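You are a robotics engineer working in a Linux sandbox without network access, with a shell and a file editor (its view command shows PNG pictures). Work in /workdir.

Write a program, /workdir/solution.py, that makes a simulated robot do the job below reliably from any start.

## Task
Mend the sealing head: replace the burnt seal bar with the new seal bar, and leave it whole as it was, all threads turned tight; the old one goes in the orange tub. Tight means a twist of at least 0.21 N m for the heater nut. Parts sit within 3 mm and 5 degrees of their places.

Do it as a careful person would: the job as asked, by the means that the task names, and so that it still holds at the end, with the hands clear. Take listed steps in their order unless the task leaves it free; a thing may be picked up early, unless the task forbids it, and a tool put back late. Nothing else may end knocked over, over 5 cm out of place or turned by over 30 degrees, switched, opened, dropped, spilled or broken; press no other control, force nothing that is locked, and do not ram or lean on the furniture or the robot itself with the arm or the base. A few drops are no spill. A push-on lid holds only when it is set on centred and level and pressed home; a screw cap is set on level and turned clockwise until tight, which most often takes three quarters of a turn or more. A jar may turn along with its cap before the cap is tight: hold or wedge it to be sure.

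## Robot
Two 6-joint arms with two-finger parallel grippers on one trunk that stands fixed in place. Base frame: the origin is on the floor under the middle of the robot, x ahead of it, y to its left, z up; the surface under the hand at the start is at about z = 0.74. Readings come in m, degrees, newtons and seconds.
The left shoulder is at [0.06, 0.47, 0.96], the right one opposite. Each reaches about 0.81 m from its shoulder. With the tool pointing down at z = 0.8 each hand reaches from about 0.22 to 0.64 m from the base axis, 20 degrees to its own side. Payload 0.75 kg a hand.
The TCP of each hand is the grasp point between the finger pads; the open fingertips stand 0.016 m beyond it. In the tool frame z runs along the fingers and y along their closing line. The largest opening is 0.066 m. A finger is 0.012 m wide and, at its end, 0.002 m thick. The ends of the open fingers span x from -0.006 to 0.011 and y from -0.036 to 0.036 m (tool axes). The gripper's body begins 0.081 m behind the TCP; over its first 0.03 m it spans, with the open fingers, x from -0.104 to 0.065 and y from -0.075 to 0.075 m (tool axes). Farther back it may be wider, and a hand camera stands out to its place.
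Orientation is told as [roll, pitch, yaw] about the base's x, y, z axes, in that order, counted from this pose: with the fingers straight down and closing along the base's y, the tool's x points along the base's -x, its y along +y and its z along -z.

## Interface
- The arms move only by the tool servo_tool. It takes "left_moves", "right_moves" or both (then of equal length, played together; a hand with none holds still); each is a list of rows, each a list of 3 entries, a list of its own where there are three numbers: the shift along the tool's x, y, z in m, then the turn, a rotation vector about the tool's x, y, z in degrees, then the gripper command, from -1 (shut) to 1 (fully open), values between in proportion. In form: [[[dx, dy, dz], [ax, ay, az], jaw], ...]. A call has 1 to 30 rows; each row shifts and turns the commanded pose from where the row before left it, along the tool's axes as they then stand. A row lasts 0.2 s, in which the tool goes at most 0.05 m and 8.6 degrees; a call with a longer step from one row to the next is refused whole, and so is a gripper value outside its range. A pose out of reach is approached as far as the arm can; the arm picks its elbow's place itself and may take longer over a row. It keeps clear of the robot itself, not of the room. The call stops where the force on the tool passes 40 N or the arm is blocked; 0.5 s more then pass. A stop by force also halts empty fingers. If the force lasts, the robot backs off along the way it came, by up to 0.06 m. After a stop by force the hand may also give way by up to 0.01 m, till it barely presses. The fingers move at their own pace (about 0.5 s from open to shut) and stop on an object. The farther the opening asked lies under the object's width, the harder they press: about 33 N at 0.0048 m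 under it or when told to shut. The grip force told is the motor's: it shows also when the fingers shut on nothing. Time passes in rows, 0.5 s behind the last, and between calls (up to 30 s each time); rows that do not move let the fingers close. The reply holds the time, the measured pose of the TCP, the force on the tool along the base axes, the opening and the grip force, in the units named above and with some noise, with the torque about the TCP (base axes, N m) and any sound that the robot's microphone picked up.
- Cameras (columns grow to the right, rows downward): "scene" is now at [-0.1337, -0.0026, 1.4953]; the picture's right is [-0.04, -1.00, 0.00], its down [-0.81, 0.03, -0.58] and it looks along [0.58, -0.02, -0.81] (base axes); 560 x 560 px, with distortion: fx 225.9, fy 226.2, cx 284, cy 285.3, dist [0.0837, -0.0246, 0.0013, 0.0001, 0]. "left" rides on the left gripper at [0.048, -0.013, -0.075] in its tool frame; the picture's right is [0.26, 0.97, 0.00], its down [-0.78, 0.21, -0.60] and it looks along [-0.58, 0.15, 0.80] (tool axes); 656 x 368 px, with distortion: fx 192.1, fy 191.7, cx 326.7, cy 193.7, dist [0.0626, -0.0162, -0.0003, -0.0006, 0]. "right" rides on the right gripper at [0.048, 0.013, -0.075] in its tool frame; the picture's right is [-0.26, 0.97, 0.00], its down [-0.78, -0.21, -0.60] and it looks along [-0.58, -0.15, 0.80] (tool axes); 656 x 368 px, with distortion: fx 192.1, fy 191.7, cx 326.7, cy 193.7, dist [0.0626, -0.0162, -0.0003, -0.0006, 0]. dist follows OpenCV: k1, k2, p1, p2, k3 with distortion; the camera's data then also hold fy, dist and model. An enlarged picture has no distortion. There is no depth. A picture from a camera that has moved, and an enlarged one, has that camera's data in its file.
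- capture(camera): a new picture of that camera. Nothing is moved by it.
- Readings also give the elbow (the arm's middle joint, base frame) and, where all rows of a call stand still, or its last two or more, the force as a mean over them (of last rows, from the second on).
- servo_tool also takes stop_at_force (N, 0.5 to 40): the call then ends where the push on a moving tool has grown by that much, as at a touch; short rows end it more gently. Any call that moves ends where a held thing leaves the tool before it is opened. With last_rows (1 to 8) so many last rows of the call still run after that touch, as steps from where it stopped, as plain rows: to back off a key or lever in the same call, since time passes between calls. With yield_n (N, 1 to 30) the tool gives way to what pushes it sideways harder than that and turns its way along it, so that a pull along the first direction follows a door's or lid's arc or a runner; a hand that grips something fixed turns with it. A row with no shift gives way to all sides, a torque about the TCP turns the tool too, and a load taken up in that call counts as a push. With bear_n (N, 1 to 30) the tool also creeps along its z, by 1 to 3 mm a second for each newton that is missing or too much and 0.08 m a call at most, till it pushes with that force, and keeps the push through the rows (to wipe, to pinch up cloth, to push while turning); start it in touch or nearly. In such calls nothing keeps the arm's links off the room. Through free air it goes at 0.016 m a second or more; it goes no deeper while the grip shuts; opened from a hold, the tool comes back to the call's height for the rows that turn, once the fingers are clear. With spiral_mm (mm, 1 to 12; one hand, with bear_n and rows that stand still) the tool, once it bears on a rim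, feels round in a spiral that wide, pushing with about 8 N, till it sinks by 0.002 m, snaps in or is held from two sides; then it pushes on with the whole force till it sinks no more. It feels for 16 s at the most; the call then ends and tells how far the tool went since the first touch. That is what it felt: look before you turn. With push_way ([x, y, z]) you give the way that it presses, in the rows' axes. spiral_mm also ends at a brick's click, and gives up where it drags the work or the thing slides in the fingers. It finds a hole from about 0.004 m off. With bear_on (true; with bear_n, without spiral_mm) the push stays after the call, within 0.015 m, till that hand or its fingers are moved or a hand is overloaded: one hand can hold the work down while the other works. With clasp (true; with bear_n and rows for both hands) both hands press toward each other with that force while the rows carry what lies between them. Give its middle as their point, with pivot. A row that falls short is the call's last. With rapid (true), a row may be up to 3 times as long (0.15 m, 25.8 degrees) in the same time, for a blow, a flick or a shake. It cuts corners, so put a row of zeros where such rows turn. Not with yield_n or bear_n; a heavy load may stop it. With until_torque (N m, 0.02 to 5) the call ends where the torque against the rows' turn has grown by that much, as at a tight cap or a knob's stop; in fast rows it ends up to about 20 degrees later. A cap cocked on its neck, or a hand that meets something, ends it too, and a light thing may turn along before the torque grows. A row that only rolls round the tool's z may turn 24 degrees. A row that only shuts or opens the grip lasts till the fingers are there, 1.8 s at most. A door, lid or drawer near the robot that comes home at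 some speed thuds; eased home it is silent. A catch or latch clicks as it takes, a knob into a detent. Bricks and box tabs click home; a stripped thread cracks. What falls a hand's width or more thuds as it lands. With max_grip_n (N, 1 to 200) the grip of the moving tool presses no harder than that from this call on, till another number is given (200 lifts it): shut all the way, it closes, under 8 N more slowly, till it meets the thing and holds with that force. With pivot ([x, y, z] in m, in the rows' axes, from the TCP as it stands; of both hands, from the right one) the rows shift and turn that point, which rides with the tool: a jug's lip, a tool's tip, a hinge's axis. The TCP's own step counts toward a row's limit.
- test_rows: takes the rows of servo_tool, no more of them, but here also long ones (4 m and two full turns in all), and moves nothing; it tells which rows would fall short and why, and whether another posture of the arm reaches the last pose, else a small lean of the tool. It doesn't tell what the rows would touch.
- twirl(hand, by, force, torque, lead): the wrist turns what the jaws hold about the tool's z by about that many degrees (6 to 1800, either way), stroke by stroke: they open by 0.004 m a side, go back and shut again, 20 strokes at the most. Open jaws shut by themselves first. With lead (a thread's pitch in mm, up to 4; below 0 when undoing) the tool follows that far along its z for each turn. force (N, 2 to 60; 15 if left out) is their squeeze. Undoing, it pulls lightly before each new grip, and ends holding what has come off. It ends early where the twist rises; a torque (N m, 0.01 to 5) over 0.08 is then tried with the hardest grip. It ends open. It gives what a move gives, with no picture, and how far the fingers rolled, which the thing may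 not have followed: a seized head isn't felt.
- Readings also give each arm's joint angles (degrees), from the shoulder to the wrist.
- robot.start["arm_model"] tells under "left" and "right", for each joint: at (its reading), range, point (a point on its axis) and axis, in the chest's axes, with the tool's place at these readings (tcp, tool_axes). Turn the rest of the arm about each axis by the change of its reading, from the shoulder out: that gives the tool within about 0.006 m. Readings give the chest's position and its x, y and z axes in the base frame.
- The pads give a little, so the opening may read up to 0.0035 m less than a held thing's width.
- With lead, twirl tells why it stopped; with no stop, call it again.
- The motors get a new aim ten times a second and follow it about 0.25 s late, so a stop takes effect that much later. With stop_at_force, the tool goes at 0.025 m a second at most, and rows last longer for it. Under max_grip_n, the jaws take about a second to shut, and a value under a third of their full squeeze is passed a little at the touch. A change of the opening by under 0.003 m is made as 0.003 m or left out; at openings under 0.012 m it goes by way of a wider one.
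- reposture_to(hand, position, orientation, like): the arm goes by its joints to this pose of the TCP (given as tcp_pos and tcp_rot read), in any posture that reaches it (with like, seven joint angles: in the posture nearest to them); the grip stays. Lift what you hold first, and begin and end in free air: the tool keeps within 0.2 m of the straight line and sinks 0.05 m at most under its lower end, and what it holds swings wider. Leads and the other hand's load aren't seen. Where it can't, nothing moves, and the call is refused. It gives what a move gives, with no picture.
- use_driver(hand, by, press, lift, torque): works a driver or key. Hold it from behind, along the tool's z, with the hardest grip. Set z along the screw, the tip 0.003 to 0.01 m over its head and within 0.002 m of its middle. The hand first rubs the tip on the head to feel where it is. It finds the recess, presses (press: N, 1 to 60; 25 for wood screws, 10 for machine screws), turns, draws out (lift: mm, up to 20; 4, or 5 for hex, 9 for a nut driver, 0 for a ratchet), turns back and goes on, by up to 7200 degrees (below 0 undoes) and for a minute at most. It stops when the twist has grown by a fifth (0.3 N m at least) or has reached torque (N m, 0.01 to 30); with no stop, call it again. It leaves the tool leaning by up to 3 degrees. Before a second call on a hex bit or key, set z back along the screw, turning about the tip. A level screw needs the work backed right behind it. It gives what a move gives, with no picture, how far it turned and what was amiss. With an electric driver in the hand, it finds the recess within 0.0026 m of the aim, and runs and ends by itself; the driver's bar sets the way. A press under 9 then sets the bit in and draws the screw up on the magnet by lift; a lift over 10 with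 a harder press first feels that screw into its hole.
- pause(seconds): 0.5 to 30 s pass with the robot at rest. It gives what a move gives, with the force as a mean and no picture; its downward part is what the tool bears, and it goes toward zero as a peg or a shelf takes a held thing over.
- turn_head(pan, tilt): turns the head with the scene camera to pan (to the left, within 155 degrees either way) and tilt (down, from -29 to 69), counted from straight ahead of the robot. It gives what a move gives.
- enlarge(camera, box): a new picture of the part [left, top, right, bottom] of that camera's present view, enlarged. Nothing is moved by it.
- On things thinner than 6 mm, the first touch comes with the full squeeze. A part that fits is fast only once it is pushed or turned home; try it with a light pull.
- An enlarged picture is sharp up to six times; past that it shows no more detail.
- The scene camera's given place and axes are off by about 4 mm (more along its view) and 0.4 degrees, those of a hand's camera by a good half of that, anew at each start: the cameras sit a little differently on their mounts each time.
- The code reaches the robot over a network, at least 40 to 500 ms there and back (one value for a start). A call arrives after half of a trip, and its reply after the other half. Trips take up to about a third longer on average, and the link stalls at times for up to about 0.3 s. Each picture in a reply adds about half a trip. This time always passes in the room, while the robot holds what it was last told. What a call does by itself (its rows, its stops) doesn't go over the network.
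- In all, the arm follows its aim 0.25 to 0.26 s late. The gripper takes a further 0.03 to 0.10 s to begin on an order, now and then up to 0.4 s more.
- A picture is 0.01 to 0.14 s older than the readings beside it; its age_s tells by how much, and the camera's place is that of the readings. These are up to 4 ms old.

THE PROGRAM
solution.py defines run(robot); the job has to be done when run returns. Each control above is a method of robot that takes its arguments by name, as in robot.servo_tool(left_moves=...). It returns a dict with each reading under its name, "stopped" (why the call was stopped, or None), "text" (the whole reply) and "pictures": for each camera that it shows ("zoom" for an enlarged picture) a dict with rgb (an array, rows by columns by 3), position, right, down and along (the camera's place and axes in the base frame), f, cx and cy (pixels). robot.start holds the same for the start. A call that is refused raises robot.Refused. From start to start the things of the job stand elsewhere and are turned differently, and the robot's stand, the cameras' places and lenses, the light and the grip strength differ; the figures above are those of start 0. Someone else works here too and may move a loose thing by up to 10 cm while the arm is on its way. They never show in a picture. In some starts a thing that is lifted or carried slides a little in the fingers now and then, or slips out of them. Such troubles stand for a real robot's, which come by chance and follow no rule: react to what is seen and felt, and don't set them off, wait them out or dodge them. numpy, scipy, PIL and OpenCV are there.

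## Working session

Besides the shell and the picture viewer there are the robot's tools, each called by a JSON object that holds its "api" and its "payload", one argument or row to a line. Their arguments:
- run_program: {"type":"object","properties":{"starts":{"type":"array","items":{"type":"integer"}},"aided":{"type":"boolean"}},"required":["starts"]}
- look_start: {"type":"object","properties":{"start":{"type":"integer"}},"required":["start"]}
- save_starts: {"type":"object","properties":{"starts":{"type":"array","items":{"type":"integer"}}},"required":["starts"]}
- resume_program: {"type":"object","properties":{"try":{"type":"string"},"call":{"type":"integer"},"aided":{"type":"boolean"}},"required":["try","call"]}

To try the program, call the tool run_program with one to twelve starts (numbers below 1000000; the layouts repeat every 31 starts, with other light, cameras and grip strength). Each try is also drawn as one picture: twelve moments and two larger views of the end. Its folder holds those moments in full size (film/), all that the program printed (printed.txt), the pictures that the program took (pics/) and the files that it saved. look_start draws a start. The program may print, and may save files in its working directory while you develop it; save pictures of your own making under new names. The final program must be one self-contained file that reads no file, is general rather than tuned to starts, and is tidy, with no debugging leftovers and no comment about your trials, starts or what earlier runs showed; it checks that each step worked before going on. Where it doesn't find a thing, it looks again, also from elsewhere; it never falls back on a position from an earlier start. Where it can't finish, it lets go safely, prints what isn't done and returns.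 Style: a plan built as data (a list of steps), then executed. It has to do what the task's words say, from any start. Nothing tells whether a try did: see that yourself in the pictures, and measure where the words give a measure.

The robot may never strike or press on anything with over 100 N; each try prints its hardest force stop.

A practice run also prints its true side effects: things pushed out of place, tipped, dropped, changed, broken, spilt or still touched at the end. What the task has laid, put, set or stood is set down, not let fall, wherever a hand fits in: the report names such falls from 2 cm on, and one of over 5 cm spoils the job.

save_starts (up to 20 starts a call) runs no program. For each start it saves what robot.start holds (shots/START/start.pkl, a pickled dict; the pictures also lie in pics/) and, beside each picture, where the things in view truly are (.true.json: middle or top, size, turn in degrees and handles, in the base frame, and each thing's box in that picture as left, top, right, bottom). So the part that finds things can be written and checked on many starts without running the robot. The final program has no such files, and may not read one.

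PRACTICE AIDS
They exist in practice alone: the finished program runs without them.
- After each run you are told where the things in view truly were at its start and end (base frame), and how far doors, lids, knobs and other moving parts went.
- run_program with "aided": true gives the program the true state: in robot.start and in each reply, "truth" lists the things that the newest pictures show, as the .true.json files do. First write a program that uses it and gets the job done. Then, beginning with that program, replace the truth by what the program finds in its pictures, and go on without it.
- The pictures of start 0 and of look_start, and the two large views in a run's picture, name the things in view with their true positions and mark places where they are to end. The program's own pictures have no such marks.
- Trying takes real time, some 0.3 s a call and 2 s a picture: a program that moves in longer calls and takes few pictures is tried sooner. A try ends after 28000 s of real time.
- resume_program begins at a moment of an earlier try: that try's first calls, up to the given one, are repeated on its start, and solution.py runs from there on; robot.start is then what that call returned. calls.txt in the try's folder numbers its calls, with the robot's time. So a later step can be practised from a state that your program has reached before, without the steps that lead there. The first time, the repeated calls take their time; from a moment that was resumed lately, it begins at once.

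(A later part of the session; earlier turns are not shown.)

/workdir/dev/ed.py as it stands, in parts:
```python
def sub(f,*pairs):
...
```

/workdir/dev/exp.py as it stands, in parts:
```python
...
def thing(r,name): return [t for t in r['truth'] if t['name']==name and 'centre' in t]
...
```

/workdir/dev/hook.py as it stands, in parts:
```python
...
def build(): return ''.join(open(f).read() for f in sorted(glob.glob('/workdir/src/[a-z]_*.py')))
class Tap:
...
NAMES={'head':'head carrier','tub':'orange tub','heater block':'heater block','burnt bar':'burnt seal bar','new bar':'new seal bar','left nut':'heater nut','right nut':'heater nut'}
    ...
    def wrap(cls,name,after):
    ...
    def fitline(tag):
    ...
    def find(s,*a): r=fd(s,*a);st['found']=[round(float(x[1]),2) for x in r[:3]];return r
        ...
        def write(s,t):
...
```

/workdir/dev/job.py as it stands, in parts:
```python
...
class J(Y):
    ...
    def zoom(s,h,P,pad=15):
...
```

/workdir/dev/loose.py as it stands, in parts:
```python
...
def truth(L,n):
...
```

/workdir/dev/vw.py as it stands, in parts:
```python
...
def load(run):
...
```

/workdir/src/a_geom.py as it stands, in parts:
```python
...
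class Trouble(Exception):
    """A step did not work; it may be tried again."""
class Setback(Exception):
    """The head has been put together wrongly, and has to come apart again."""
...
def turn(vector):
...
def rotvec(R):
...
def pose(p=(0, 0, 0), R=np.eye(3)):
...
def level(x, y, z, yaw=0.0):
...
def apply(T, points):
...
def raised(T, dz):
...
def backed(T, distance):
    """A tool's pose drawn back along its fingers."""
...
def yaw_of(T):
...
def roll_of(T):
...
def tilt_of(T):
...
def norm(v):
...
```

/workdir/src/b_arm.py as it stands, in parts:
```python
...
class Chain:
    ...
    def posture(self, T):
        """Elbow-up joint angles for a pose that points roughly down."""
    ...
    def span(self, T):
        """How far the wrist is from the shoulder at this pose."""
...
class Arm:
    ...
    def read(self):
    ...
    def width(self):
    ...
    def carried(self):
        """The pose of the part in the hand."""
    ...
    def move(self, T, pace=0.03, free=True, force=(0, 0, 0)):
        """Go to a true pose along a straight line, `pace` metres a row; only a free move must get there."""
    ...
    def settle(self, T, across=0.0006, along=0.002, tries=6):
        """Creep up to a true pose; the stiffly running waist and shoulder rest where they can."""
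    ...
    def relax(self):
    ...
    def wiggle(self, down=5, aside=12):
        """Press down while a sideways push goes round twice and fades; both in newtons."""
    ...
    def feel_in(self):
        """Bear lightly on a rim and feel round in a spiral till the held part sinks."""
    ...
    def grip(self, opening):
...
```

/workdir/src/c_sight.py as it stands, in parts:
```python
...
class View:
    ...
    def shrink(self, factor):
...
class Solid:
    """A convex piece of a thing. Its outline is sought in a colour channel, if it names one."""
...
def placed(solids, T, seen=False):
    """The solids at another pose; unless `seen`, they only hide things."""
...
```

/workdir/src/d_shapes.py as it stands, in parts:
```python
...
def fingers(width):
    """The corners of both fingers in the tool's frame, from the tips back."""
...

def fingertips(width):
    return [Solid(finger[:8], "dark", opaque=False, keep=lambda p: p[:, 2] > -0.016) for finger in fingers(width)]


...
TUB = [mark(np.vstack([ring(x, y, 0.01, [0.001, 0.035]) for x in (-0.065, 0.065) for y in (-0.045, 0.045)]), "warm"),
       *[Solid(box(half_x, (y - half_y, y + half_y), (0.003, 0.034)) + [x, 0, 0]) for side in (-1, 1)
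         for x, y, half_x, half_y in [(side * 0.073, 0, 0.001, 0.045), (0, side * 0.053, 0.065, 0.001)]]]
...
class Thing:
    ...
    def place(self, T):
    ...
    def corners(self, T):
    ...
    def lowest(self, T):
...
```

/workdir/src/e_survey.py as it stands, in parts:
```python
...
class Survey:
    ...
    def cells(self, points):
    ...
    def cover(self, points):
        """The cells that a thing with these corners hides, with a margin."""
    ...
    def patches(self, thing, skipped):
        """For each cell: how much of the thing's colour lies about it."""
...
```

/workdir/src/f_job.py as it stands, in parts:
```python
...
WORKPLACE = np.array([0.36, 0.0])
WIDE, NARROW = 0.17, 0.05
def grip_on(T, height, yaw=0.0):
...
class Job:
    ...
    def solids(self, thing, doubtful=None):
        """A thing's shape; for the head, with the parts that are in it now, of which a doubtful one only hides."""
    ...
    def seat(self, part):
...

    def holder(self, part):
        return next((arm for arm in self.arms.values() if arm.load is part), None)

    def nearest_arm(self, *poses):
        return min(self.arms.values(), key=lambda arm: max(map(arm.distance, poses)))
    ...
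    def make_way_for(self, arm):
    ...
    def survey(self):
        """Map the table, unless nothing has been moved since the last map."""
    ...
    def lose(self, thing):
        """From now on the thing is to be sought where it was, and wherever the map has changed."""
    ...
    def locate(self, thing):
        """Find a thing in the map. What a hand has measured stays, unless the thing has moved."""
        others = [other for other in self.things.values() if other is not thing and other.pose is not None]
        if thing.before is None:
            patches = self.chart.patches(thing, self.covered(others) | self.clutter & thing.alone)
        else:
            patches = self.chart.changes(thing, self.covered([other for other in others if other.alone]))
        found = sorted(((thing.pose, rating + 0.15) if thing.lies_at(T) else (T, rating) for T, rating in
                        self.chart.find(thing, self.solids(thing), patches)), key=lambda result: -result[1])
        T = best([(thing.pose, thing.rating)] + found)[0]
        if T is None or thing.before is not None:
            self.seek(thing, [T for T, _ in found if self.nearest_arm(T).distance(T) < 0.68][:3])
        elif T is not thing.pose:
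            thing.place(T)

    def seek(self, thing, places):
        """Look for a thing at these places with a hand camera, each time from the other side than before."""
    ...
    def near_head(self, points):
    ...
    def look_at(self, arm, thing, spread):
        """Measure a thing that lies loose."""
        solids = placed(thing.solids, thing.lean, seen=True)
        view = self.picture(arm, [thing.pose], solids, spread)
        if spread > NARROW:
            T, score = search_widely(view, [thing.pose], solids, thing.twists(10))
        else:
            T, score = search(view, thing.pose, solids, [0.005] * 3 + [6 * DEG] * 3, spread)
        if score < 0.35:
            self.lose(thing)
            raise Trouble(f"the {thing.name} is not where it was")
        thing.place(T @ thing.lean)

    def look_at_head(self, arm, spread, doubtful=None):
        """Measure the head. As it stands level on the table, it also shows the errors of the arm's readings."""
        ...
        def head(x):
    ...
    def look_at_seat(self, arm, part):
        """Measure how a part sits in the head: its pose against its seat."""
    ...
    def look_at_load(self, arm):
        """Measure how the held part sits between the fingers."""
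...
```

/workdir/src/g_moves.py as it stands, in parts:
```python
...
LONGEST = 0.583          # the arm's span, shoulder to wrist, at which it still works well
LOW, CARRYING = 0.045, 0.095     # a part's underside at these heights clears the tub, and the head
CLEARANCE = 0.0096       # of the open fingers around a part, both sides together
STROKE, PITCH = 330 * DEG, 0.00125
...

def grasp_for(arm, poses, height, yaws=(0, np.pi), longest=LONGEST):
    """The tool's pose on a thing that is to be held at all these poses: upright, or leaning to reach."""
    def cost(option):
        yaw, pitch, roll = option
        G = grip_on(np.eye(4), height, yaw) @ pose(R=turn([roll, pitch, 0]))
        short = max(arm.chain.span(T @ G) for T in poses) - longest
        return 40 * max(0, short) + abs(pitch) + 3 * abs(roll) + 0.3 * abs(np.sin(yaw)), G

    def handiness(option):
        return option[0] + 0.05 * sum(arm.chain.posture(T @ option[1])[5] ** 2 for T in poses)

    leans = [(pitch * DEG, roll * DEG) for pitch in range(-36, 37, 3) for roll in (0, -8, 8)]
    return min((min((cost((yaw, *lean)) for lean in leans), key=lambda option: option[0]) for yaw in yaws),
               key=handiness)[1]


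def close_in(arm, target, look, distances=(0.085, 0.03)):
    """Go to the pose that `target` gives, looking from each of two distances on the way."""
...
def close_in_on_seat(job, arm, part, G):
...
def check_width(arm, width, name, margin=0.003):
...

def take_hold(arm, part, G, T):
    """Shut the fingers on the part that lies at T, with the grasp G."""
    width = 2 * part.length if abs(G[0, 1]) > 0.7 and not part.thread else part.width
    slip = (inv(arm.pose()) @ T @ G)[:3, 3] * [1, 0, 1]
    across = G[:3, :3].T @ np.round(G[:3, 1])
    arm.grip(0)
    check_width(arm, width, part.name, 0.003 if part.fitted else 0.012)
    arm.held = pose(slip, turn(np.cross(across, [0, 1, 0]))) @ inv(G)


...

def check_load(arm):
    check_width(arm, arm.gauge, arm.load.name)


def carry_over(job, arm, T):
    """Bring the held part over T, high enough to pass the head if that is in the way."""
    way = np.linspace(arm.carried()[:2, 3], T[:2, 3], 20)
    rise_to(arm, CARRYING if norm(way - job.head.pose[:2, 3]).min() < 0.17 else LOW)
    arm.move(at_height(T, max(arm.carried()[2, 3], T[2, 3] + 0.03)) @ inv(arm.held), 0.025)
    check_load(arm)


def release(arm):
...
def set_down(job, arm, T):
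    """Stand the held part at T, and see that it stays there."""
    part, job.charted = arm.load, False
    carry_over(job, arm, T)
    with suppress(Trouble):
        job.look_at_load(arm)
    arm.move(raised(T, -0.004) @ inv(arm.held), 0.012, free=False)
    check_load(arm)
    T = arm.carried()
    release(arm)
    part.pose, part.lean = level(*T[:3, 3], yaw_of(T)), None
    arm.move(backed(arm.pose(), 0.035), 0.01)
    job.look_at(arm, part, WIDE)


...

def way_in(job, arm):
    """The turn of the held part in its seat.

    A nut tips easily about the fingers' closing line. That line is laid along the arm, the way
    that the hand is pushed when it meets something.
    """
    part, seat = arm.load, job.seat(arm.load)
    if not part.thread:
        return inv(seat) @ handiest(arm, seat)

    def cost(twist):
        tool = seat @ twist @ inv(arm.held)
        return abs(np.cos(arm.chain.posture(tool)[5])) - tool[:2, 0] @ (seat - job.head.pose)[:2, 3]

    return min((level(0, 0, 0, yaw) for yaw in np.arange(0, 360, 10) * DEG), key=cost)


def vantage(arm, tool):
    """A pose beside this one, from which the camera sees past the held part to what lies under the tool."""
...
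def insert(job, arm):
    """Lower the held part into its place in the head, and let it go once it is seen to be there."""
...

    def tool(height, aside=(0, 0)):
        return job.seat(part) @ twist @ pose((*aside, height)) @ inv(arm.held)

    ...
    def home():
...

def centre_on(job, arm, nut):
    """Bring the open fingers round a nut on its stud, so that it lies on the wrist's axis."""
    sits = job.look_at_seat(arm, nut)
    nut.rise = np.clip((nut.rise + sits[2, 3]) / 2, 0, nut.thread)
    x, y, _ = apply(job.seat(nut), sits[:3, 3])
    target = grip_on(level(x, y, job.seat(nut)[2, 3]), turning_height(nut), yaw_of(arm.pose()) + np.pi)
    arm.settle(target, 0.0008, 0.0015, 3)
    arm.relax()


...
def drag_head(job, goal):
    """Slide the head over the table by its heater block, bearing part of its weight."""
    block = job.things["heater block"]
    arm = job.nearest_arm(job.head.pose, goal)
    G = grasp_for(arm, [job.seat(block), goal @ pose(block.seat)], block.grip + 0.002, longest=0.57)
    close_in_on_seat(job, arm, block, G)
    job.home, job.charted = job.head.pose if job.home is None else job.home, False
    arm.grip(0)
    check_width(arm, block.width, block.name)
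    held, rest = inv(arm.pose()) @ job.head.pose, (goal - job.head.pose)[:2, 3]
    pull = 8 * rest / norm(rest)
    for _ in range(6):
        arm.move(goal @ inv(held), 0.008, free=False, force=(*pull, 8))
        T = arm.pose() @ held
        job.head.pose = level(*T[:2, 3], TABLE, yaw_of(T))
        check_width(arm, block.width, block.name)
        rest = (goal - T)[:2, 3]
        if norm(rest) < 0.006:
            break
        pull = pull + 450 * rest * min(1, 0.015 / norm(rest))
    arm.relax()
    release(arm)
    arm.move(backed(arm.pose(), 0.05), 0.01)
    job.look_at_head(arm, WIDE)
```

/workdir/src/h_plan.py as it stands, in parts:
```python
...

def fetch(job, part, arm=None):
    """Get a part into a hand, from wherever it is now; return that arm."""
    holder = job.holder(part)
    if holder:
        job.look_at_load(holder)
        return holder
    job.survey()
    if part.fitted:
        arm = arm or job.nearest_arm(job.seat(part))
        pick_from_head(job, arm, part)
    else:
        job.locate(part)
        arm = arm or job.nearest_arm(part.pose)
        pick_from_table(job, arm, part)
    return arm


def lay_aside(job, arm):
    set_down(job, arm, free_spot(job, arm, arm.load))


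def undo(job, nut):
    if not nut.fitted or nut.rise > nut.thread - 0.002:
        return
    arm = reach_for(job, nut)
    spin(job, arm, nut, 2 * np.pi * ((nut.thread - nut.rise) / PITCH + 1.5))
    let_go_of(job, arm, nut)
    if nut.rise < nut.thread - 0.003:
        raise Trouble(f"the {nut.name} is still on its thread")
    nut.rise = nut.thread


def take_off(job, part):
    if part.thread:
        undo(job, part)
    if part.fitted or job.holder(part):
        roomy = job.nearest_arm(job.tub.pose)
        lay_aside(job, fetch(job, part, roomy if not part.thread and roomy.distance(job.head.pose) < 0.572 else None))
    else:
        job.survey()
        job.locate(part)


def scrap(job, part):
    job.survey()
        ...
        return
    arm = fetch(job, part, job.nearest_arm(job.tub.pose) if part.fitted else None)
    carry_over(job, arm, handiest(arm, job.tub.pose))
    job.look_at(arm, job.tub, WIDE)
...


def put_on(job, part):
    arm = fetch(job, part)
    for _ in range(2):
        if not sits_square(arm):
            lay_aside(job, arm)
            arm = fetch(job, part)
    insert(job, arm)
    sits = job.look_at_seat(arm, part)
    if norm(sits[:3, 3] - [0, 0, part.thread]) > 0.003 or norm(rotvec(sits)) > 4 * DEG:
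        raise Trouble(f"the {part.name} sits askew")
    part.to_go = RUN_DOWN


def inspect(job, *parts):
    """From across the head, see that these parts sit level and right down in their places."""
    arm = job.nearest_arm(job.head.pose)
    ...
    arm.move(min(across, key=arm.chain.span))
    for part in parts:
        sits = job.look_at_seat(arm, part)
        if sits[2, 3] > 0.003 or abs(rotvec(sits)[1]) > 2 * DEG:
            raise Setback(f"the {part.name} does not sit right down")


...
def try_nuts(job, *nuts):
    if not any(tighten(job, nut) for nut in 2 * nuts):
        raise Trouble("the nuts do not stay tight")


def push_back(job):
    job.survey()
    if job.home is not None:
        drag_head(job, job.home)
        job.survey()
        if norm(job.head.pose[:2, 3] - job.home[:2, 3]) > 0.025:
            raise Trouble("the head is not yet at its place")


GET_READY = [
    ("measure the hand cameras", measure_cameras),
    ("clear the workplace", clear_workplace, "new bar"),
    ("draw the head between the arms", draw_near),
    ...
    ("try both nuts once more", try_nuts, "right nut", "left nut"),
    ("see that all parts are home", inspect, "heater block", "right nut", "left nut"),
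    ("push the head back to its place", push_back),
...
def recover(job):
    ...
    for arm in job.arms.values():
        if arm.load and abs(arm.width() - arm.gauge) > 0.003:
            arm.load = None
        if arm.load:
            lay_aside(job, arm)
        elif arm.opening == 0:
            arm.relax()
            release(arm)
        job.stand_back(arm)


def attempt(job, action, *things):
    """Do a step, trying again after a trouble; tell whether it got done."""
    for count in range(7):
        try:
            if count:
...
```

```bash
cd /workdir; cat dev/hook.py dev/mk.py dev/mkx.py dev/ed.py dev/sv2.py dev/x_spi.py dev/tb.py; ls /tmp/src_036; ls runs | tail -20
```

```text
"""dev harness: builds the solution from src/, logs calls, replays, draws fits"""
import time,glob,os,sys,pickle,json,numpy as np,cv2
np.set_printoptions(precision=2,suppress=True,linewidth=200)
def build(): return ''.join(open(f).read() for f in sorted(glob.glob('/workdir/src/[a-z]_*.py')))
class Tap:
    def __init__(s,robot,run=None,n=0):
        s.robot=robot;s.Refused=getattr(robot,'Refused',Exception);s.log=[];s.old=[];s.truth={};s.t0=time.time();s.cap=2600;s.views={}
        if run:
            d=sorted(glob.glob(f'/workdir/runs/{run}*'))[0];s.start,L=pickle.load(open(d+'/log.pkl','rb'));s.old=L[:n]
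            s.out=sys.stdout
            if robot is not None: sys.stdout=open(os.devnull,'w')
        else: s.start=robot.start
        s.note(s.start)
    def note(s,r):
        seen={}
        for t in r.get('truth',[]):
            if 'centre' in t: seen.setdefault(t['name'],[]).append(t)
        s.truth.update(seen)
    def live(s): return len(s.log)>=len(s.old)
    def __getattr__(s,name):
        def f(**kw):
            i=len(s.log)
            if i>s.cap or time.time()-s.t0>7000: raise SystemExit('harness limit')
            if i<len(s.old):
                e=s.old[i]
                if i==len(s.old)-1 or e[0]!=name: sys.stdout=s.out
                assert e[0]==name,(i,e[0],name);r=e[2]
                if isinstance(r,str): s.log.append(e);raise s.Refused(r)
            else:
                try: r=getattr(s.robot,name)(**kw)
                except s.Refused as x: s.log.append((name,kw,str(x)));print('REFUSED',name,x);raise
                if r.get('stopped'): print('  stop',i+1,r['stopped'])
                odd=[k+':'+str(v) for k,v in r.items() if not k.startswith(('left','right','chest','head','stopped','text','time_s','truth','pictures')) and 'times' not in k and 'stops' not in k]
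                if odd: print('  sound',i+1,odd)
            s.log.append((name,kw,r));s.note(r);return r
        return f
    def save(s): pickle.dump((s.start,s.log),open('log.pkl','wb'));pickle.dump(s.views,open('views.pkl','wb'))
def draw(g,view,T,solids,k=1.5):
    im=cv2.resize(view.rgb,None,fx=k,fy=k,interpolation=cv2.INTER_CUBIC)
    for s,P,uv,n,w in g['outline'](view,g['inv'](view.pose)@T,solids,6.):
        d,st=g['edges'](view.channel(s.channel),uv,n,3)
        for u,a,b in zip(uv,d,st):
            cv2.circle(im,(int((u[0]+.5)*k*16-8),int((u[1]+.5)*k*16-8)),18,(0,0,255) if b>.07 and abs(a)<1.5 else (255,0,255),-1,cv2.LINE_AA,4)
    return im
def watch(g,tap,pics=True):
    old=g['search']
    def search(view,T,solids,*a,**k):
        R,sc=old(view,T,solids,*a,**k);d=g['inv'](T)@R
        print('  fit',len(tap.log),'%.2f'%sc,d[:3,3]*1000,np.degrees(g['rotvec'](d)))
        if pics and tap.live(): cv2.imwrite('v%03d.jpg'%len(tap.log),draw(g,view,R,solids)[...,::-1])
        return R,sc
    g['search']=search
def show(tap,arm,tag='',T=None,g=None):
    r=arm.job.reading;h=arm.side
    e='' if T is None else 'err %s'%(g['gap'](arm.pose(),T)*np.r_[[1000]*3,[57.3]*3])
    print(tag,len(tap.log),'p',arm.pose()[:3,3]*1000,e,'q6',r[h+'_joint angles'][6],'F',r[h+'_contact_force'],'Tz',r[h+'_wrist_torque'][2],'w',r[h+'_grip_width'],r[h+'_grasp_force'])
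def tr(tap,*names):
    print('   true',[(n[:10],t['centre'],t['yaw'],t['tilt']) for n in names for t in tap.truth.get(n,[])])

NAMES={'head':'head carrier','tub':'orange tub','heater block':'heater block','burnt bar':'burnt seal bar','new bar':'new seal bar','left nut':'heater nut','right nut':'heater nut'}
def instrument(g,tap,pics=True):
    """verbose dev prints around the solution's own functions"""
    Job,Arm=g['Job'],g['Arm'];inv=g['inv'];K=np.r_[[1000]*3,[57.3]*3];st={}
    old=g['search']
    def search(view,T,solids,*a,**k):
        R,sc=old(view,T,solids,*a,**k)
        if sc>=st.get('sc',-1) or st.get('view') is not view: st.update(view=view,R=R,sc=sc,solids=solids,T=T)
        return R,sc
    g['search']=search
    def wrap(cls,name,after):
        f=getattr(cls,name)
        def w(self,*a,**k):
            try: return f(self,*a,**k)
            finally: after(self,*a,**k)
        setattr(cls,name,w)
    def fitline(tag):
        d=inv(st['T'])@st['R'];print('  %d %s %.2f'%(len(tap.log),tag,st['sc']),(d[:3,3]*1000).round(1),np.degrees(g['rotvec'](d)).round(1))
        tap.views[len(tap.log)]=dict(tag=tag,cam=st['view'].pose,size=st['view'].size,T=st['T'],R=st['R'],sc=st['sc'],solids=[(s.points,s.channel,s.weight,s.planes is not None) for s in st['solids']])
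        if pics and tap.live(): cv2.imwrite('v%03d.jpg'%len(tap.log),draw(g,st['view'],st['R'],st['solids'],1.2)[...,::-1])
    wrap(Job,'look_at',lambda j,a,t,s:fitline('see '+t.name))
    wrap(Job,'look_at_head',lambda j,a,s,d=None:fitline('see head'))
    wrap(Job,'look_at_seat',lambda j,a,t:(fitline('seat '+t.name+' rise %.1f'%(t.rise*1000)),t.thread and print('      in hand',((inv(a.pose())@st['R'])[:3,3]*1000).round(1))))
    def ld(j,a): fitline('load');print('      held',(a.held[:3,3]*1000).round(1),'tilt %.1f'%(g['tilt_of'](a.held)*57.3))
    wrap(Job,'look_at_load',ld)
    wrap(Job,'locate',lambda j,t:print('  %d locate'%len(tap.log),t.name,st.get('found'),None if t.pose is None else (t.pose[:3,3]*1000).round()))
    fd=g['Survey'].find
    def find(s,*a): r=fd(s,*a);st['found']=[round(float(x[1]),2) for x in r[:3]];return r
    g['Survey'].find=find
    def mv(tag):
        def f(a,T,*r,**k):
            print('  %d %s %s'%(len(tap.log),a.side[0],tag+('!' if k.get('free') is False else '')),(a.pose()[:3,3]*1000).round(),'e',(g['gap'](a.pose(),T)*K).round(1),'F',a.get('contact_force').round(),'w',a.width())
        return f
    tw=g['twist']
    def twist(job,arm,nut,torque):
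        n=len(tap.log)
        try: a=tw(job,arm,nut,torque);print('      twist angle %.0f'%(a*57.3));return a
        finally: print('      felt',' '.join('%d'%round(100*r[arm.side+'_wrist_torque'][2]) for nm,kw,r in tap.log[n:] if nm=='servo_tool' and len(kw[arm.side+'_moves'])==1 and kw[arm.side+'_moves'][0][2]==-1 and kw[arm.side+'_moves'][0][1][2]>0),'| grip',arm.get('grasp_force'),[r['sound'] for nm,kw,r in tap.log[n:] if not isinstance(r,str) and r.get('sound')])
    g['twist']=twist
    wrap(Arm,'wiggle',lambda a,*r,**k:print('  %d wiggle'%len(tap.log),(a.pose()[:3,3]*1000).round(1),'F',a.get('contact_force').round()));wrap(Arm,'anchor',lambda a:print('  %d anchor'%len(tap.log),a.side,a.anchored));wrap(Arm,'move',mv('mv'));wrap(Arm,'settle',mv('st'))
    wrap(Arm,'roll',lambda a,to,op,*r,**k:op==0 and print('  %d %s roll'%(len(tap.log),a.side[0]),(a.pose()[:3,3]*1000).round(1),'q6 %.0f'%(a.joints()[5]*57.3),'F',a.get('contact_force').round(),'Tz',a.get('wrist_torque')[2],'w',a.width(),a.job.reading.get('sound','')))
ARM=['command','anchored','opening','offsets','lags','mount','mount_shift','sighted','held','gauge'];THING=['rise','fitted','pose','to_go','lean']
def snapshot(job):
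    import copy
    return copy.deepcopy(dict(arms={k:({n:getattr(a,n) for n in ARM},a.load and a.load.name) for k,a in job.arms.items()},
        things={k:{n:v for n,v in vars(t).items() if n in THING or n in('tight','spot')} for k,t in job.things.items()},
        job={n:v for n,v in vars(job).items() if n not in('robot','arms','lens','things','head','tub','chart','charted')}))
def restore(job,S):
    for k,(d,load) in S['arms'].items(): vars(job.arms[k]).update(d);job.arms[k].load=load and job.things[load]
    for k,d in S['things'].items(): vars(job.things[k]).update(d)
    vars(job).update(S['job'])
def main(g,robot,run=None,step=0,last=99,pics=True):
    tap=Tap(robot);C={};plan=list(g['PLAN'])
    if run:
        d=sorted(glob.glob(f'/workdir/runs/{run}*'))[0];C={k:v for k,v in pickle.load(open(d+'/ck.pkl','rb')).items() if k<=step}
        tap.start,L=pickle.load(open(d+'/log.pkl','rb'));tap.log=[(a,b,c if isinstance(c,str) else {k:v for k,v in c.items() if k!='pictures'}) for a,b,c in L[:C[step][0]]]
        init=g['Job'].__init__
        def i2(s,r): init(s,r);restore(s,C[step][1])
        g['Job'].__init__=i2
        plan[step]=(plan[step][0],lambda job,*a,f=plan[step][1]:(job.chart or not any(x.load for x in job.arms.values()) and job.survey(),f(job,*a)),*plan[step][2:])
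    begun=[]
    def tagged(k,action):
        first=[1]
        def f(job,*a):
            if k<step and not begun: return
            begun.append(1)
            if k>last: raise SystemExit
            if first: first.pop();C[k]=(len(tap.log),snapshot(job));print(' [step %d call %d t %s]'%(k,len(tap.log),job.reading['time_s']))
            try: action(job,*a)
            except (ValueError,IndexError,cv2.error):
                import traceback;print('EXC',traceback.format_exc()[-140:].replace('\n',' '));print(traceback.format_exc());raise
            if k==last: C[k+1]=(len(tap.log),snapshot(job));print(' [step %d call %d]'%(k+1,len(tap.log)))
        return f
    g['PLAN'][:]=[(w,tagged(k,a),*n) for k,(w,a,*n) in enumerate(plan)]
    instrument(g,tap,pics)
    import io,traceback
    class Tee:
        def __init__(s): s.f=open('trace.txt','w');s.o=sys.stdout;s.buf=''
        def write(s,t):
            s.f.write(t);s.buf+=t
            while '\n' in s.buf:
                l,s.buf=s.buf.split('\n',1)
                if l.startswith(('  trouble','  setback','Not done','The seal','REFUSED','  stop','EXC','  sound')): s.o.write('%s [%d:%d]\n'%(l[:150],max(C) if C else 0,len(tap.log)))
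        def flush(s): s.f.flush()
    sys.stdout=tee=Tee()
    try: g['run0'](tap)
    except SystemExit as x: print('  stop harness',x) if x.args else 0
    except Exception: print('EXC',traceback.format_exc()[-140:].replace('\n',' '));print(traceback.format_exc())
    finally: sys.stdout=tee.o;tee.f.close();tap.save();pickle.dump(C,open('ck.pkl','wb'));print('calls',len(tap.log),'real %.0f'%(time.time()-tap.t0))
import sys,glob,pickle,os,time
sys.path.insert(0,'/workdir/dev')
from hook import build
a=sys.argv[1:]+[None]*3
run=None if a[0] in(None,'-') else a[0];step=int(a[1] or 0);last=int(a[2] or 99)
os.makedirs('/workdir/dev/builds',exist_ok=True);f='/workdir/dev/builds/b%d.py'%time.time();open(f,'w').write(build())
open('/workdir/solution.py','w').write("""import sys;sys.path.insert(0,'/workdir/dev')
from hook import *
exec(compile(open(%r).read(),%r,'exec'))
run0=run
def run(robot): main(globals(),robot,%r,%d,%d)
"""%(f,f,run,step,last))
if run:
    d=sorted(glob.glob(f'/workdir/runs/{run}*'))[0];print('resume',d.split('/')[-1],'call',pickle.load(open(d+'/ck.pkl','rb'))[step][0])
"""mkx.py RUN STEP LAST extra.py : like mk.py, with extra code run after the build"""
import sys,subprocess
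print(subprocess.run(['python3','/workdir/dev/mk.py']+sys.argv[1:4],capture_output=True,text=True).stdout,end='')
s=open('/workdir/solution.py').read()
open('/workdir/solution.py','w').write(s.replace('run0=run\n',open(sys.argv[4]).read()+'\nrun0=run\n'))
def sub(f,*pairs):
    p='/workdir/src/'+f;s=open(p).read()
    for a,b in pairs:
        assert s.count(a)==1,(f,a,s.count(a))
        s=s.replace(a,b)
    open(p,'w').write(s)
from sv import *
import multiprocessing as mp
def one(a):
    i,(s,L)=a
    t0=time.time();S=Survey([View(e[2]['pictures']['zoom']) for e in L[-3:]]);T=truth(i);th=make_things()
    head=CARRIER+placed(BLOCK,level(0,0,.042),True)+[s for k in(-1,1) for s in placed(NUT,level(k*STUD_X,0,.06),True)]
    out=[];oth=S.top<0
    for n,k in(('head carrier','head'),('orange tub','tub'),('new seal bar','new bar'),('','left nut'),('','burnt bar'),('','heater block')):
        t=th[k];sol=head if k=='head' else t.solids;F=S.find(t,sol,oth if t.alone else S.top<0)+[(None,0)]*2;per=360/t.repeats;P,r=F[0]
        if n and P is not None: oth=oth|S.cover(apply(P,corners_of(sol)))
        if n in T and P is not None: out.append('%.2f/%.2f %-11s %4.0f'%(r,F[1][1],((P[:2,3]-T[n]['centre'][:2])*1000).round(0),(yaw_of(P)/DEG-T[n]['yaw']+per/2)%per-per/2))
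        else: out.append('%.2f'%r)
    return '%2d '%i+' | '.join(out)+' %.0fs'%(time.time()-t0)
cv2.setNumThreads(1)
with mp.Pool(2) as p: print('\n'.join(p.map(one,list(logs()))))
_put=put_on
def exp(job,part):
    if getattr(job,'xdone2',0): return _put(job,part)
    job.xdone2=1
    arm=fetch(job,part);tap=job.robot;twist=way_in(job,arm)
    def tool(h,a=(0,0)): return job.seat(part)@twist@pose((*a,h))@inv(arm.held)
    def rel(): M=inv(job.seat(part)@twist)@arm.carried();return np.r_[M[:3,3]*1000,rotvec(M)/DEG].round(1)
    def true():
        h=tap.truth['head carrier'][0];S=level(*h['centre'][:2],TABLE,h['yaw']*DEG)
        S=min((S@level(0,0,0,a)@pose(part.seat) for a in(0,np.pi)),key=lambda S:norm(S[:3,3]-job.seat(part)[:3,3]))
        b=min(tap.truth[NAMES[part.name]],key=lambda t:norm(t['centre']-S[:3,3]))
        return (turn([0,0,-yaw_of(job.seat(part)@twist)])@(np.array(b['centre'])-S[:3,3])*1000-[0,0,9 if part.thread else 13]).round(1),b['tilt'],h['centre'][:2]
    for a in [(0,0),(0,3),(3,0),(0,-3),(-3,0),(2.5,2.5),(-3.5,-2),(0,4.5)]:
        carry_over(job,arm,vantage(arm,tool(0))@arm.held);job.look_at_head(arm,WIDE);job.look_at_load(arm)
        print('X vantage',rel(),*true())
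        if not sits_square(arm):
            lay_aside(job,arm);arm=fetch(job,part);twist=way_in(job,arm);continue
        a=np.array(a)*.001
        arm.move(tool(part.entry+.008,a),.01)
        arm.settle(tool(part.entry+.005,a),.0005);o=[rel()[:3]]
        arm.move(tool(part.entry-.004,a),.003,free=False);job.look_at_load(arm);o+=[rel()[:3],*true()]
        print('X',a*1000,*o)
        if rel()[2]>part.entry*1000-2.5:
            t=job.reading['time_s']
            arm.play([STILL]*2,bear_n=4,spiral_mm=5);arm.command,arm.anchored=arm.read(),False
            r=job.reading;print('X  text',r['stopped'],'|',[l for l in r['text'].split('\n') if ':' not in l[:24]],'t %.1f'%(r['time_s']-t),'F',arm.get('contact_force'),rel()[:3])
            job.look_at_load(arm);print('X  after',rel(),*true())
        arm.move(raised(arm.pose(),.02),.004,free=False)
    _put(job,part)
PLAN[12]=('exp',exp,'right nut')
PLAN[10]=('exp',exp,'heater block')
"""trace with the truth of a thing: tb.py RUN a b name"""
import sys,glob,pickle,re
d=sorted(glob.glob(f'/workdir/runs/{sys.argv[1]}*'))[0];a,b=map(int,sys.argv[2:4]);names=sys.argv[4:]
s,L=pickle.load(open(d+'/log.pkl','rb'));n=0;last=None
for l in open(d+'/trace.txt'):
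    m=re.match(r'  (\d+) ',l)
    if m: n=int(m.group(1))
    if a<=n<=b and 'locate head' not in l and 'locate tub' not in l:
        t=''
        if m and names and not isinstance(L[n-1][2],str):
            t=' '.join('%s y%d t%d'%([round(1000*c) for c in x['centre']],x['yaw'],x['tilt']) for x in L[n-1][2].get('truth',[]) if 'centre' in x and any(k in x['name'] for k in names))
            t,last=('' if t==last else t),t or last
        print(re.sub(r'\s+',' ',l.rstrip())[:125],t and '|| '+t)
a_geom.py
b_arm.py
c_sight.py
d_shapes.py
e_survey.py
f_job.py
g_moves.py
h_plan.py
029_start6
030_start1
030_start10
030_start16
030_start2
030_start27
030_start28
030_start29
030_start3
031_start16
032_start16
033_start16
034_start16
035_start16
036_start10
036_start2
036_start28
036_start3
037_start10
038_start10
```

```bash
cd /workdir; cat > /tmp/e1.py <<'EOF'
import sys;sys.path.insert(0,'/workdir/dev')
from ed import sub
import re
p='/workdir/src/g_moves.py';s=open(p).read()
def between(a,b):
    i=s.index(a);j=s.index(b,i);return s[i:j]
sub('g_moves.py',
("CLEARANCE = 0.0096 ","TIP, NOD = 47 * DEG, 15 * DEG    # the tool's lean when it tips a fallen part over, and back when it takes it\nCLEARANCE = 0.0096 "),
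(between("def grasp_for","    def handiness"),'''def grasp_for(arm, poses, height, yaws=(0, np.pi), longest=LONGEST, nod=0.0, hindrance=lambda G: 0):
    """The tool's pose on a thing that is to be held at all these poses: upright, or leaning to reach."""
    def cost(option):
        yaw, pitch, roll = option
        G = grip_on(np.eye(4), height, yaw) @ pose(R=turn([roll, pitch, 0]))
        excess = 40 * max(0, max(arm.chain.span(T @ G) for T in poses) - longest) + 100 * hindrance(G)
        return excess + abs(pitch - nod) + 3 * abs(roll) + 0.3 * abs(np.sin(yaw - yaws[0])), G

'''),
(between("def take_hold","def check_load"),'''def take_hold(arm, part, T):
    """Shut the fingers on the part that lies at T, which squares it up and centres it between them."""
    held = inv(arm.pose()) @ T
    line = held[1, :3]
    axis = line * ([1, 1, 0] if part.thread and abs(line[2]) < 0.7 else np.abs(line) == np.abs(line).max())
    held = pose(R=turn(np.cross(held[:3, :3] @ axis / norm(axis), [0, 1, 0]))) @ held
    ys = part.corners(held)[:, 1]
    arm.grip(0)
    check_width(arm, np.ptp(ys), part.name, 0.003 if part.fitted else 0.012)
    arm.held, arm.gauge = pose((0, -(ys.min() + ys.max()) / 2, 0)) @ held, arm.width()


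def rise_to(arm, height):
    """Raise the held part straight up to this height over the table."""
    for _ in range(2):
        rest = TABLE + height - arm.load.lowest(arm.carried())
        if rest > 0.006:
            arm.move(raised(arm.pose(), rest), 0.005)


def lift(job, arm, part):
    """Raise the gripped part till it is free, and see how it sits in the hand."""
    job.lose(part)
    arm.load, part.fitted, part.rise, part.pose = part, False, 0.0, None
    rise_to(arm, CARRYING if job.near_head(arm.carried()[:2, 3]) else LOW)
    check_width(arm, arm.gauge, part.name, 0.012)
    arm.gauge = arm.width()
    job.look_at_load(arm)


def way_up(T):
    """Which way round its x a part at T has to be tipped to get upright; 0 if it would settle so by itself."""
    roll = roll_of(T) / DEG
    return 0 if abs(roll) < 48 else 1 if -135 < roll < 0 else -1


def pick_from_table(job, arm, part):
    """Take a loose part, clear of the head and the tub; one that has fallen over, best by its ends."""
    short, way = part.length < 0.032, way_up(part.lean)
    yaws, nod = np.arange(0, 360, 15 if part.thread else 90 if short else 180) * DEG, 0.0
    if way and short:
        yaws, nod = np.array([way * 90, 0, 180]) * DEG, NOD
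    relief = job.chart.relief(placed(job.solids(job.head), job.head.pose) + placed(TUB, job.tub.pose))

    def opening(G):
        return min(0.066, np.ptp(part.corners(inv(G) @ part.lean)[:, 1]) + 0.018)

    def hindrance(G):
        points = apply(part.pose @ G, hand(opening(G)))
        return max(0, np.max(job.chart.read(relief, points[None]) - points[:, 2]))

    G = grasp_for(arm, [part.pose], part.grip, yaws, nod=nod, hindrance=hindrance)
    job.make_way_for(arm)
    arm.opening = opening(G)
    close_in(arm, lambda: part.pose @ G, lambda spread: job.look_at(arm, part, spread))
    take_hold(arm, part, part.pose @ part.lean)
    lift(job, arm, part)


def pick_from_head(job, arm, part):
    """Take a part out of the head, if a light pull shows it to be free."""
    close_in_on_seat(job, arm, part, grasp_for(arm, [job.seat(part)], part.grip))
    take_hold(arm, part, raised(job.seat(part), part.rise))
    start = arm.pose()
    arm.move(raised(start, 0.016), 0.004, free=False)
    if arm.pose()[2, 3] < start[2, 3] + 0.006:
        part.rise /= 2
        raise Trouble(f"the {part.name} is stuck in the head")
    lift(job, arm, part)


def strain(arm, T):
    """How awkward it is to hold the load at T: by a twisted or folded wrist, or a long span."""
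    tool = T @ inv(arm.held)
    bend, twist = arm.chain.posture(tool)[4:]
    return abs(twist) + 30 * max(0, abs(bend - 70 * DEG) - 40 * DEG) + 100 * max(0, arm.chain.span(tool) - LONGEST)


def handiest(arm, T):
    return min(T, T @ level(0, 0, 0, np.pi), key=lambda T: strain(arm, T))


def stance(arm):
    """How the held part is to meet the table: level, or tipped so as to sink a face nearer to upright."""
    hanging = pose(R=DOWN) @ arm.held
    if not way_up(hanging):
        return pose()
    lean = pose(R=turn([roll_of(hanging) + way_up(hanging) * TIP, 0, 0]))
    return raised(lean, -arm.load.lowest(lean))


def free_spot(job, arm, partner=None):
    """A pose for the held part on open ground: handy for this arm, or else within a partner's reach as well."""
    chart, lean, options = job.chart, stance(arm), []
    points, body = chart.points[::3, ::3], apply(lean @ inv(arm.held), BODY)
    needs = [((x, 0, 0), 0) for x in np.linspace(-1, 1, 5) * arm.load.length] + [(p, 0.03) for p in body if p[2] < 0.05]
    reach, distance = norm(points[..., :2] - arm.chain.shoulder[:2]), norm(points[..., :2] - WORKPLACE)
    excess = [reach - 0.46, 0.3 - reach, points[..., 0] - 0.47, 0.2 - distance]
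    if partner:
        excess = [reach - 0.58, norm(points[..., :2] - partner.chain.shoulder[:2]) - 0.58]
    for yaw in np.arange(0, 360, 30) * DEG:
        room = np.min([chart.read(chart.room, points + turn([0, 0, yaw]) @ p) + spare for p, spare in needs], 0)
        cost = (distance + 4 * np.maximum(0, excess).sum(0)
                + 12 * np.maximum(0, 0.05 - room) + 60 * np.maximum(0, 0.034 - room))
        x, y, _ = points[np.unravel_index(cost.argmin(), cost.shape)]
        on_board = not chart.green[tuple(chart.cells([x, y]).round().astype(int)[::-1])]
        T = level(x, y, TABLE + 0.008 * on_board, yaw) @ lean
        options.append((cost.min() + 0.01 * strain(arm, T), T))
    return min(options, key=lambda option: option[0])[1]


'''),
(between("    way = np.linspace(arm.carried()","    check_load(arm)"),'''    rise_to(arm, CARRYING if job.near_head(np.linspace(arm.carried()[:2, 3], T[:2, 3], 20)) else LOW)
    arm.move(raised(T, max(0.03, arm.load.lowest(arm.carried()) - arm.load.lowest(T))) @ inv(arm.held), 0.025)
'''),
(between("    T = arm.carried()\n    release(arm)","def way_in"),'''    if part.lowest(arm.carried()) > part.lowest(T) + 0.013:
        job.chart.room[job.chart.cover(part.corners(T))] = 0
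        raise Trouble(f"something lies under the {part.name}")
    part.place(arm.carried())
    release(arm)
    arm.move(backed(arm.pose(), 0.035), 0.01)
    if tilt_of(T) > 10 * DEG:
        return job.seek(part, [part.pose])
    part.lean, part.before = pose(), None
    job.look_at(arm, part, WIDE)


def sits_square(arm):
    """Whether the held part is fit to be put into the head."""
    return (tilt_of(pose(R=DOWN) @ arm.held) < 6 * DEG and abs(arm.held[0, 3]) < 0.005
            and abs(arm.held[2, 3] - arm.load.grip) < 0.0065 and abs(arm.gauge - arm.load.width) < 0.003)


'''),
(between("    def tool(height, aside","def centre_on"),'''    def tool(height):
        return job.seat(part) @ twist @ pose((0, 0, height)) @ inv(arm.held)

    def height(along=0.0):
        return apply(arm.carried(), [along, 0, 0])[2] - job.seat(part)[2, 3]

    def look():
        """Measure afresh how high the part's higher end stands over its seat."""
        check_load(arm)
        job.look_at_load(arm)
        if part.close_fit:
            job.look_at_head(arm, NARROW)
        return max(height(-part.length), height(part.length))

    for _ in range(4):
        carry_over(job, arm, vantage(arm, tool(0)) @ arm.held)
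        job.look_at_head(arm, WIDE)
        arm.move(tool(part.entry + 0.008), 0.01)
        look()
        if not sits_square(arm):
            break
        arm.settle(tool(part.entry + 0.005), 0.0005)
        arm.move(tool(part.entry - 0.007), 0.003, free=False)
        if look() > part.entry - 0.003:
            arm.feel_in()
            if look() > part.entry - 0.003:
                continue
        if part.close_fit:
            arm.wiggle()
        else:
            arm.move(raised(arm.pose(), part.thread - 0.003 - height()), 0.004, free=False)
        if (height() + look()) / 2 < part.thread + (0.0015 if part.close_fit else 0.0035):
            release(arm)
            part.fitted, part.rise, part.before, job.charted = True, part.thread, None, False
            return arm.move(backed(arm.pose(), 0.03), 0.008)
    raise Trouble(f"the {part.name} does not go in")


'''),
(between("    pull = 8 * rest / norm(rest)","    arm.relax()\n    release(arm)\n    arm.move(backed(arm.pose(), 0.05)"),'''    arm.move(goal @ inv(held), 0.008, free=False, force=(*13 * rest / norm(rest), 8))
    T = arm.pose() @ held
    job.head.pose = level(*T[:2, 3], TABLE, yaw_of(T))
'''),
)
sub('d_shapes.py',("def fingertips(width):",'''BODY = np.array([[x, y, -0.081] for x in np.linspace(-0.104, 0.065, 8) for y in np.linspace(-0.075, 0.075, 6)])


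def hand(width):
    """Points all over the fingers and the front of the gripper's body."""
    return np.vstack([zoom(fingers(width).reshape(2, 3, 4, 3), (1, 4, 1, 1), order=1).reshape(-1, 3), BODY])


def fingertips(width):'''))
sub('f_job.py',('''    def holder(self, part):
        return next((arm for arm in self.arms.values() if arm.load is part), None)

''',''),("            thing.place(T)\n\n    def seek","            thing.place(T @ thing.lean)\n\n    def seek"))
p='/workdir/src/h_plan.py';s=open(p).read()
sub('h_plan.py',
(between("def fetch","def undo"),'''def fetch(job, part, arm=None):
    """Get a part from wherever it is now into this hand, or else the nearer one; return that arm."""
    job.survey()
    if part.fitted:
        arm = arm or job.nearest_arm(job.seat(part))
        pick_from_head(job, arm, part)
        return arm
    job.locate(part)
    nearest = job.nearest_arm(part.pose)
    arm = arm or nearest
    if arm is not nearest and arm.distance(part.pose) > 0.65:
        pick_from_table(job, nearest, part)
        lay_aside(job, nearest, arm)
        job.survey()
    pick_from_table(job, arm, part)
    return arm


def lay_aside(job, arm, partner=None):
    set_down(job, arm, free_spot(job, arm, partner))


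'''),
(between("    if part.fitted or job.holder(part):","    carry_over(job, arm, handiest(arm, job.tub.pose))"),'''    if part.fitted or part.before is not None or job.near_head(part.pose[:2, 3]):
        roomy = job.nearest_arm(job.tub.pose)
        choose = part.fitted and not part.thread and roomy.distance(job.head.pose) < 0.572
        lay_aside(job, fetch(job, part, roomy if choose else None))


def scrap(job, part):
    job.survey()
    if part.pose is not None and np.all(np.abs((inv(job.tub.pose) @ part.pose)[:2, 3]) < (0.068, 0.048)) \\
            and part.pose[2, 3] < TABLE + 0.015:
        return
    arm = fetch(job, part, job.nearest_arm(job.tub.pose))
'''),
('''    arm = fetch(job, part)
    for _ in range(2):
        if not sits_square(arm):
            lay_aside(job, arm)
            arm = fetch(job, part)
''','''    arm = fetch(job, part, job.nearest_arm(job.seat(part)) if part.thread else None)
    for _ in range(4):
        if not sits_square(arm):
            lay_aside(job, arm)
            arm = fetch(job, part, arm)
'''),
('''def inspect(job, *parts):
    """From across the head, see that these parts sit level and right down in their places."""''','''def inspect(job, part):
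    """From across the head, see that a part sits level and right down in its place."""'''),
('''    for part in parts:
        sits = job.look_at_seat(arm, part)
        if sits[2, 3] > 0.003 or abs(rotvec(sits)[1]) > 2 * DEG:
            raise Setback(f"the {part.name} does not sit right down")
''','''    sits = job.look_at_seat(arm, part)
    if sits[2, 3] > 0.003 or abs(rotvec(sits)[1]) > 2 * DEG:
        raise Setback(f"the {part.name} does not sit right down")
'''),
('''        raise Trouble("the nuts do not stay tight")
''','''        raise Trouble("the nuts do not stay tight")
    if max(nut.rise for nut in nuts) > 0.004:
        raise Setback("a nut has jammed on its way down")
'''),
(between("def push_back","GET_READY = ["),'''def push_back(job):
    def astray():
        job.survey()
        return 0 if job.home is None else norm(job.head.pose[:2, 3] - job.home[:2, 3])

    if astray() > 0.02:
        drag_head(job, job.home)
    if astray() > 0.03:
        raise Trouble("the head is not yet at its place")


'''),
('''("see that all parts are home", inspect, "heater block", "right nut", "left nut"),''','''("see that the block still lies flat", inspect, "heater block"),'''),
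('''        if arm.load and abs(arm.width() - arm.gauge) > 0.003:
            arm.load = None
        if arm.load:
''','''        if arm.load and arm.width() < 0.012:
            arm.load = None
        if arm.load:
            arm.gauge = arm.width()
'''),
("for count in range(7):","for count in range(10):"),
)
EOF
python3 /tmp/e1.py; python3 - <<'EOF'
import sys;sys.path.insert(0,'/workdir/dev')
from hook import build
s=build();exec(compile(s,'b','exec'));print(len(s.splitlines()),max(map(len,s.splitlines())))
print(hand(0.04).shape,hand(0.04)[:48:4].round(4))
EOF
cat dev/sv.py; cat dev/vw.py; cat dev/slips.py
```

```text
1682 120
(144, 3) [[-0.   -0.02  0.02]
 [-0.   -0.02  0.01]
 [-0.01 -0.02  0.  ]
 [-0.01 -0.02 -0.  ]
 [-0.01 -0.02 -0.01]
 [-0.01 -0.02 -0.02]
 [-0.02 -0.02 -0.02]
 [-0.02 -0.02 -0.03]
 [-0.02 -0.02 -0.04]
 [-0.02 -0.02 -0.05]
 [-0.03 -0.02 -0.05]
 [-0.03 -0.02 -0.06]]
import sys;sys.path.insert(0,'/workdir/dev')
from hook import *
from mont import mont
from lay import truth
exec(build())
def logs():
    for d in sorted(glob.glob('/workdir/runs/01[78]_start*'),key=lambda d:int(d.split('start')[1])):
        yield int(d.split('start')[1]),pickle.load(open(d+'/log.pkl','rb'))
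if __name__=='__main__':
  ims=[];lab=[]
  for i,(s,L) in logs():
    V=[View(e[2]['pictures']['zoom']) for e in L[-3:]]
    res=.002;Y_,X_=np.meshgrid(np.arange(.55,-.55,-res),np.arange(.75,.18,-res));P=np.stack([X_,Y_,X_*0+.745],-1)
    im=np.zeros(P.shape,np.uint8)
    for v,y in zip(V,(-.36,0,.36)):
        m=np.abs(Y_-y)<.19;im[m]=sample(v.rgb,v.pixels(apply(inv(v.pose),P)))[m]
    ims.append(im);lab.append(str(i))
  mont(ims,'dev/a.png',3,600,310,lab)
"""pictures of a run with the poses that the run used (from views.pkl)"""
import sys;sys.path.insert(0,'/workdir/dev')
from hook import *
exec(build())
me=sys.modules[__name__].__dict__
def load(run):
    d=sorted(glob.glob(f'/workdir/runs/{run}*'))[0];return pickle.load(open(d+'/log.pkl','rb'))[1],pickle.load(open(d+'/views.pkl','rb'))
def view_of(L,V,n,fin=None):
    v=View(L[n-1][2]['pictures']['zoom']);e=V[n];v.pose=e['cam'];v.shrink(e['size'][0]/v.size[0] if fin is None else fin);return v
def pic(name,*items,k=3):
    ims=[draw(me,v,T,s,k)[...,::-1] for v,T,s in items]
    h=max(i.shape[0] for i in ims)
    cv2.imwrite(name,np.hstack([np.pad(i,((0,h-i.shape[0]),(0,4),(0,0))) for i in ims]))
import glob,pickle,sys,numpy as np
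for d in sorted(glob.glob('/workdir/runs/0*')):
    if len(sys.argv)>1 and d.split('/')[-1]<sys.argv[1]: continue
    try: t=open(d+'/printed.txt').read()+open(d+'/calls.txt').read()
    except Exception: continue
    try: tr=open(d+'/trace.txt').read()
    except Exception: tr=''
    if not any(k in t+tr for k in('left the','slip','no longer','not between')): continue
    try: S,L=pickle.load(open(d+'/log.pkl','rb'))
    except Exception: continue
    for i,(n,kw,r) in enumerate(L):
        if isinstance(r,str) or not r.get('stopped') or 'force' in r['stopped'] or 'block' in r['stopped'] or 'torque' in r['stopped']: continue
        side='left' if 'left_moves' in kw else 'right';p=np.array(r[side+'_tcp_pos'])
        prev=next(x for a,b,x in L[:i][::-1] if not isinstance(x,str) and 'left_tcp_pos' in x)
        seen=[(t['name'],[round(c*1000) for c in t['centre']],t['tilt']) for a,b,x in L[i:i+8] if not isinstance(x,str) for t in x.get('truth',[]) if 'centre' in t and t['name'] not in('head carrier','leaflet','orange tub','repair kit board') and np.linalg.norm(np.array(t['centre'][:2])-p[:2])<.07]
        print(d.split('/')[-1],i+1,r['stopped'][:60],'from',(np.array(prev[side+'_tcp_pos'])*1000).round(),'at',(p*1000).round(),'rows',len(kw[side+'_moves']),'dt %.1f'%(r['time_s']-prev['time_s']),r.get('sound',''),seen[:3])
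```

```bash
cd /workdir; python3 - <<'EOF'
p='dev/hook.py';s=open(p).read()
def sub(a,b):
    global s
    assert s.count(a)==1,a
    s=s.replace(a,b)
sub("if r.get('stopped'): print('  stop',i+1,r['stopped'])","if r.get('stopped'): print('  felt' if 'spiral_mm' in kw else '  stop',i+1,r['stopped'])")
sub("if odd: print('  sound',i+1,odd)","if odd: print('  felt' if 'spiral_mm' in kw else '  sound',i+1,odd)")
sub("solids=[(s.points,s.channel,s.weight,s.planes is not None) for s in st['solids']])","solids=[(s.points,s.channel,s.weight,s.planes is not None) for s in st['solids']],screens=[s.points for s in st['view'].screens])")
sub("g['tilt_of'](a.held)*57.3","g['tilt_of'](g['pose'](R=g['DOWN'])@a.held)*57.3")
sub("st['found']=[round(float(x[1]),2) for x in r[:3]]","st['found']=[(round(float(x[1]),2),(x[0][:2,3]*1000).round().astype(int).tolist()) for x in sorted(r,key=lambda x:-x[1])[:3]]")
sub("    wrap(Job,'look_at_load',ld)\n","""    wrap(Job,'look_at_load',ld)
    ex=Job.examine
    def examine(j,a,t,poses):
        T,sc=ex(j,a,t,poses);st.update(R=T,T=poses[0],sc=sc,solids=t.solids);fitline('examine '+t.name)
        print('      at',(g['apply'](T,[0,0,t.height/2])*1000).round(),'roll %.0f yaw %.0f'%(g['roll_of'](T)*57.3,g['yaw_of'](T)*57.3),'|| true',[([round(1000*c) for c in x['centre']],x['yaw'],x['tilt']) for x in tap.truth.get(NAMES[t.name],[])]);return T,sc
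    Job.examine=examine
    wrap(Arm,'feel_in',lambda a:print('  %d feel_in'%len(tap.log),(a.pose()[:3,3]*1000).round(1),'F',a.get('contact_force').round()))
""")
sub("THING=['rise','fitted','pose','to_go','lean']","THING=['rise','fitted','pose','to_go','lean','before']")
sub("    vars(job).update(S['job'])","    vars(job).update(S['job'])\n    for t in job.things.values():\n        if t.lean is None: t.lean=np.eye(4)")
sub("'EXC','  sound')","'EXC','  sound','DROP')")
open(p,'w').write(s)
p='dev/vw.py';s=open(p).read()
sub("v.shrink(e['size'][0]/v.size[0] if fin is None else fin);return v","v.shrink(e['size'][0]/v.size[0] if fin is None else fin);v.screens=[Solid(p) for p in e.get('screens',[])];return v")
open(p,'w').write(s)
p='dev/sv2.py';s=open(p).read()
sub("F=S.find(t,sol,oth if t.alone else S.top<0)+[(None,0)]*2","F=sorted(S.find(t,sol,S.patches(t,oth if t.alone else S.top<0)),key=lambda x:-x[1])+[(None,0)]*2")
open(p,'w').write(s)
EOF
cd dev; time python3 sv2.py
```

```text
multiprocessing.pool.RemoteTraceback: 
"""
Traceback (most recent call last):
  File "/workdir/dev/sv2.py", line 5, in one
    t0=time.time();S=Survey([View(e[2]['pictures']['zoom']) for e in L[-3:]]);T=truth(i);th=make_things()
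                                                                                            ~~~~~~~~~~~^^
  File "<string>", line 732, in make_things
  File "<string>", line 24, in __init__
TypeError: 'NoneType' object is not callable
"""

The above exception was the direct cause of the following exception:

Traceback (most recent call last):
  File "/workdir/dev/sv2.py", line 15, in <module>
    with mp.Pool(2) as p: print('\n'.join(p.map(one,list(logs()))))
                                          ~~~~~^^^^^^^^^^^^^^^^^^
TypeError: 'NoneType' object is not callable

real	0m1.231s
user	0m1.212s
sys	0m0.506s
```

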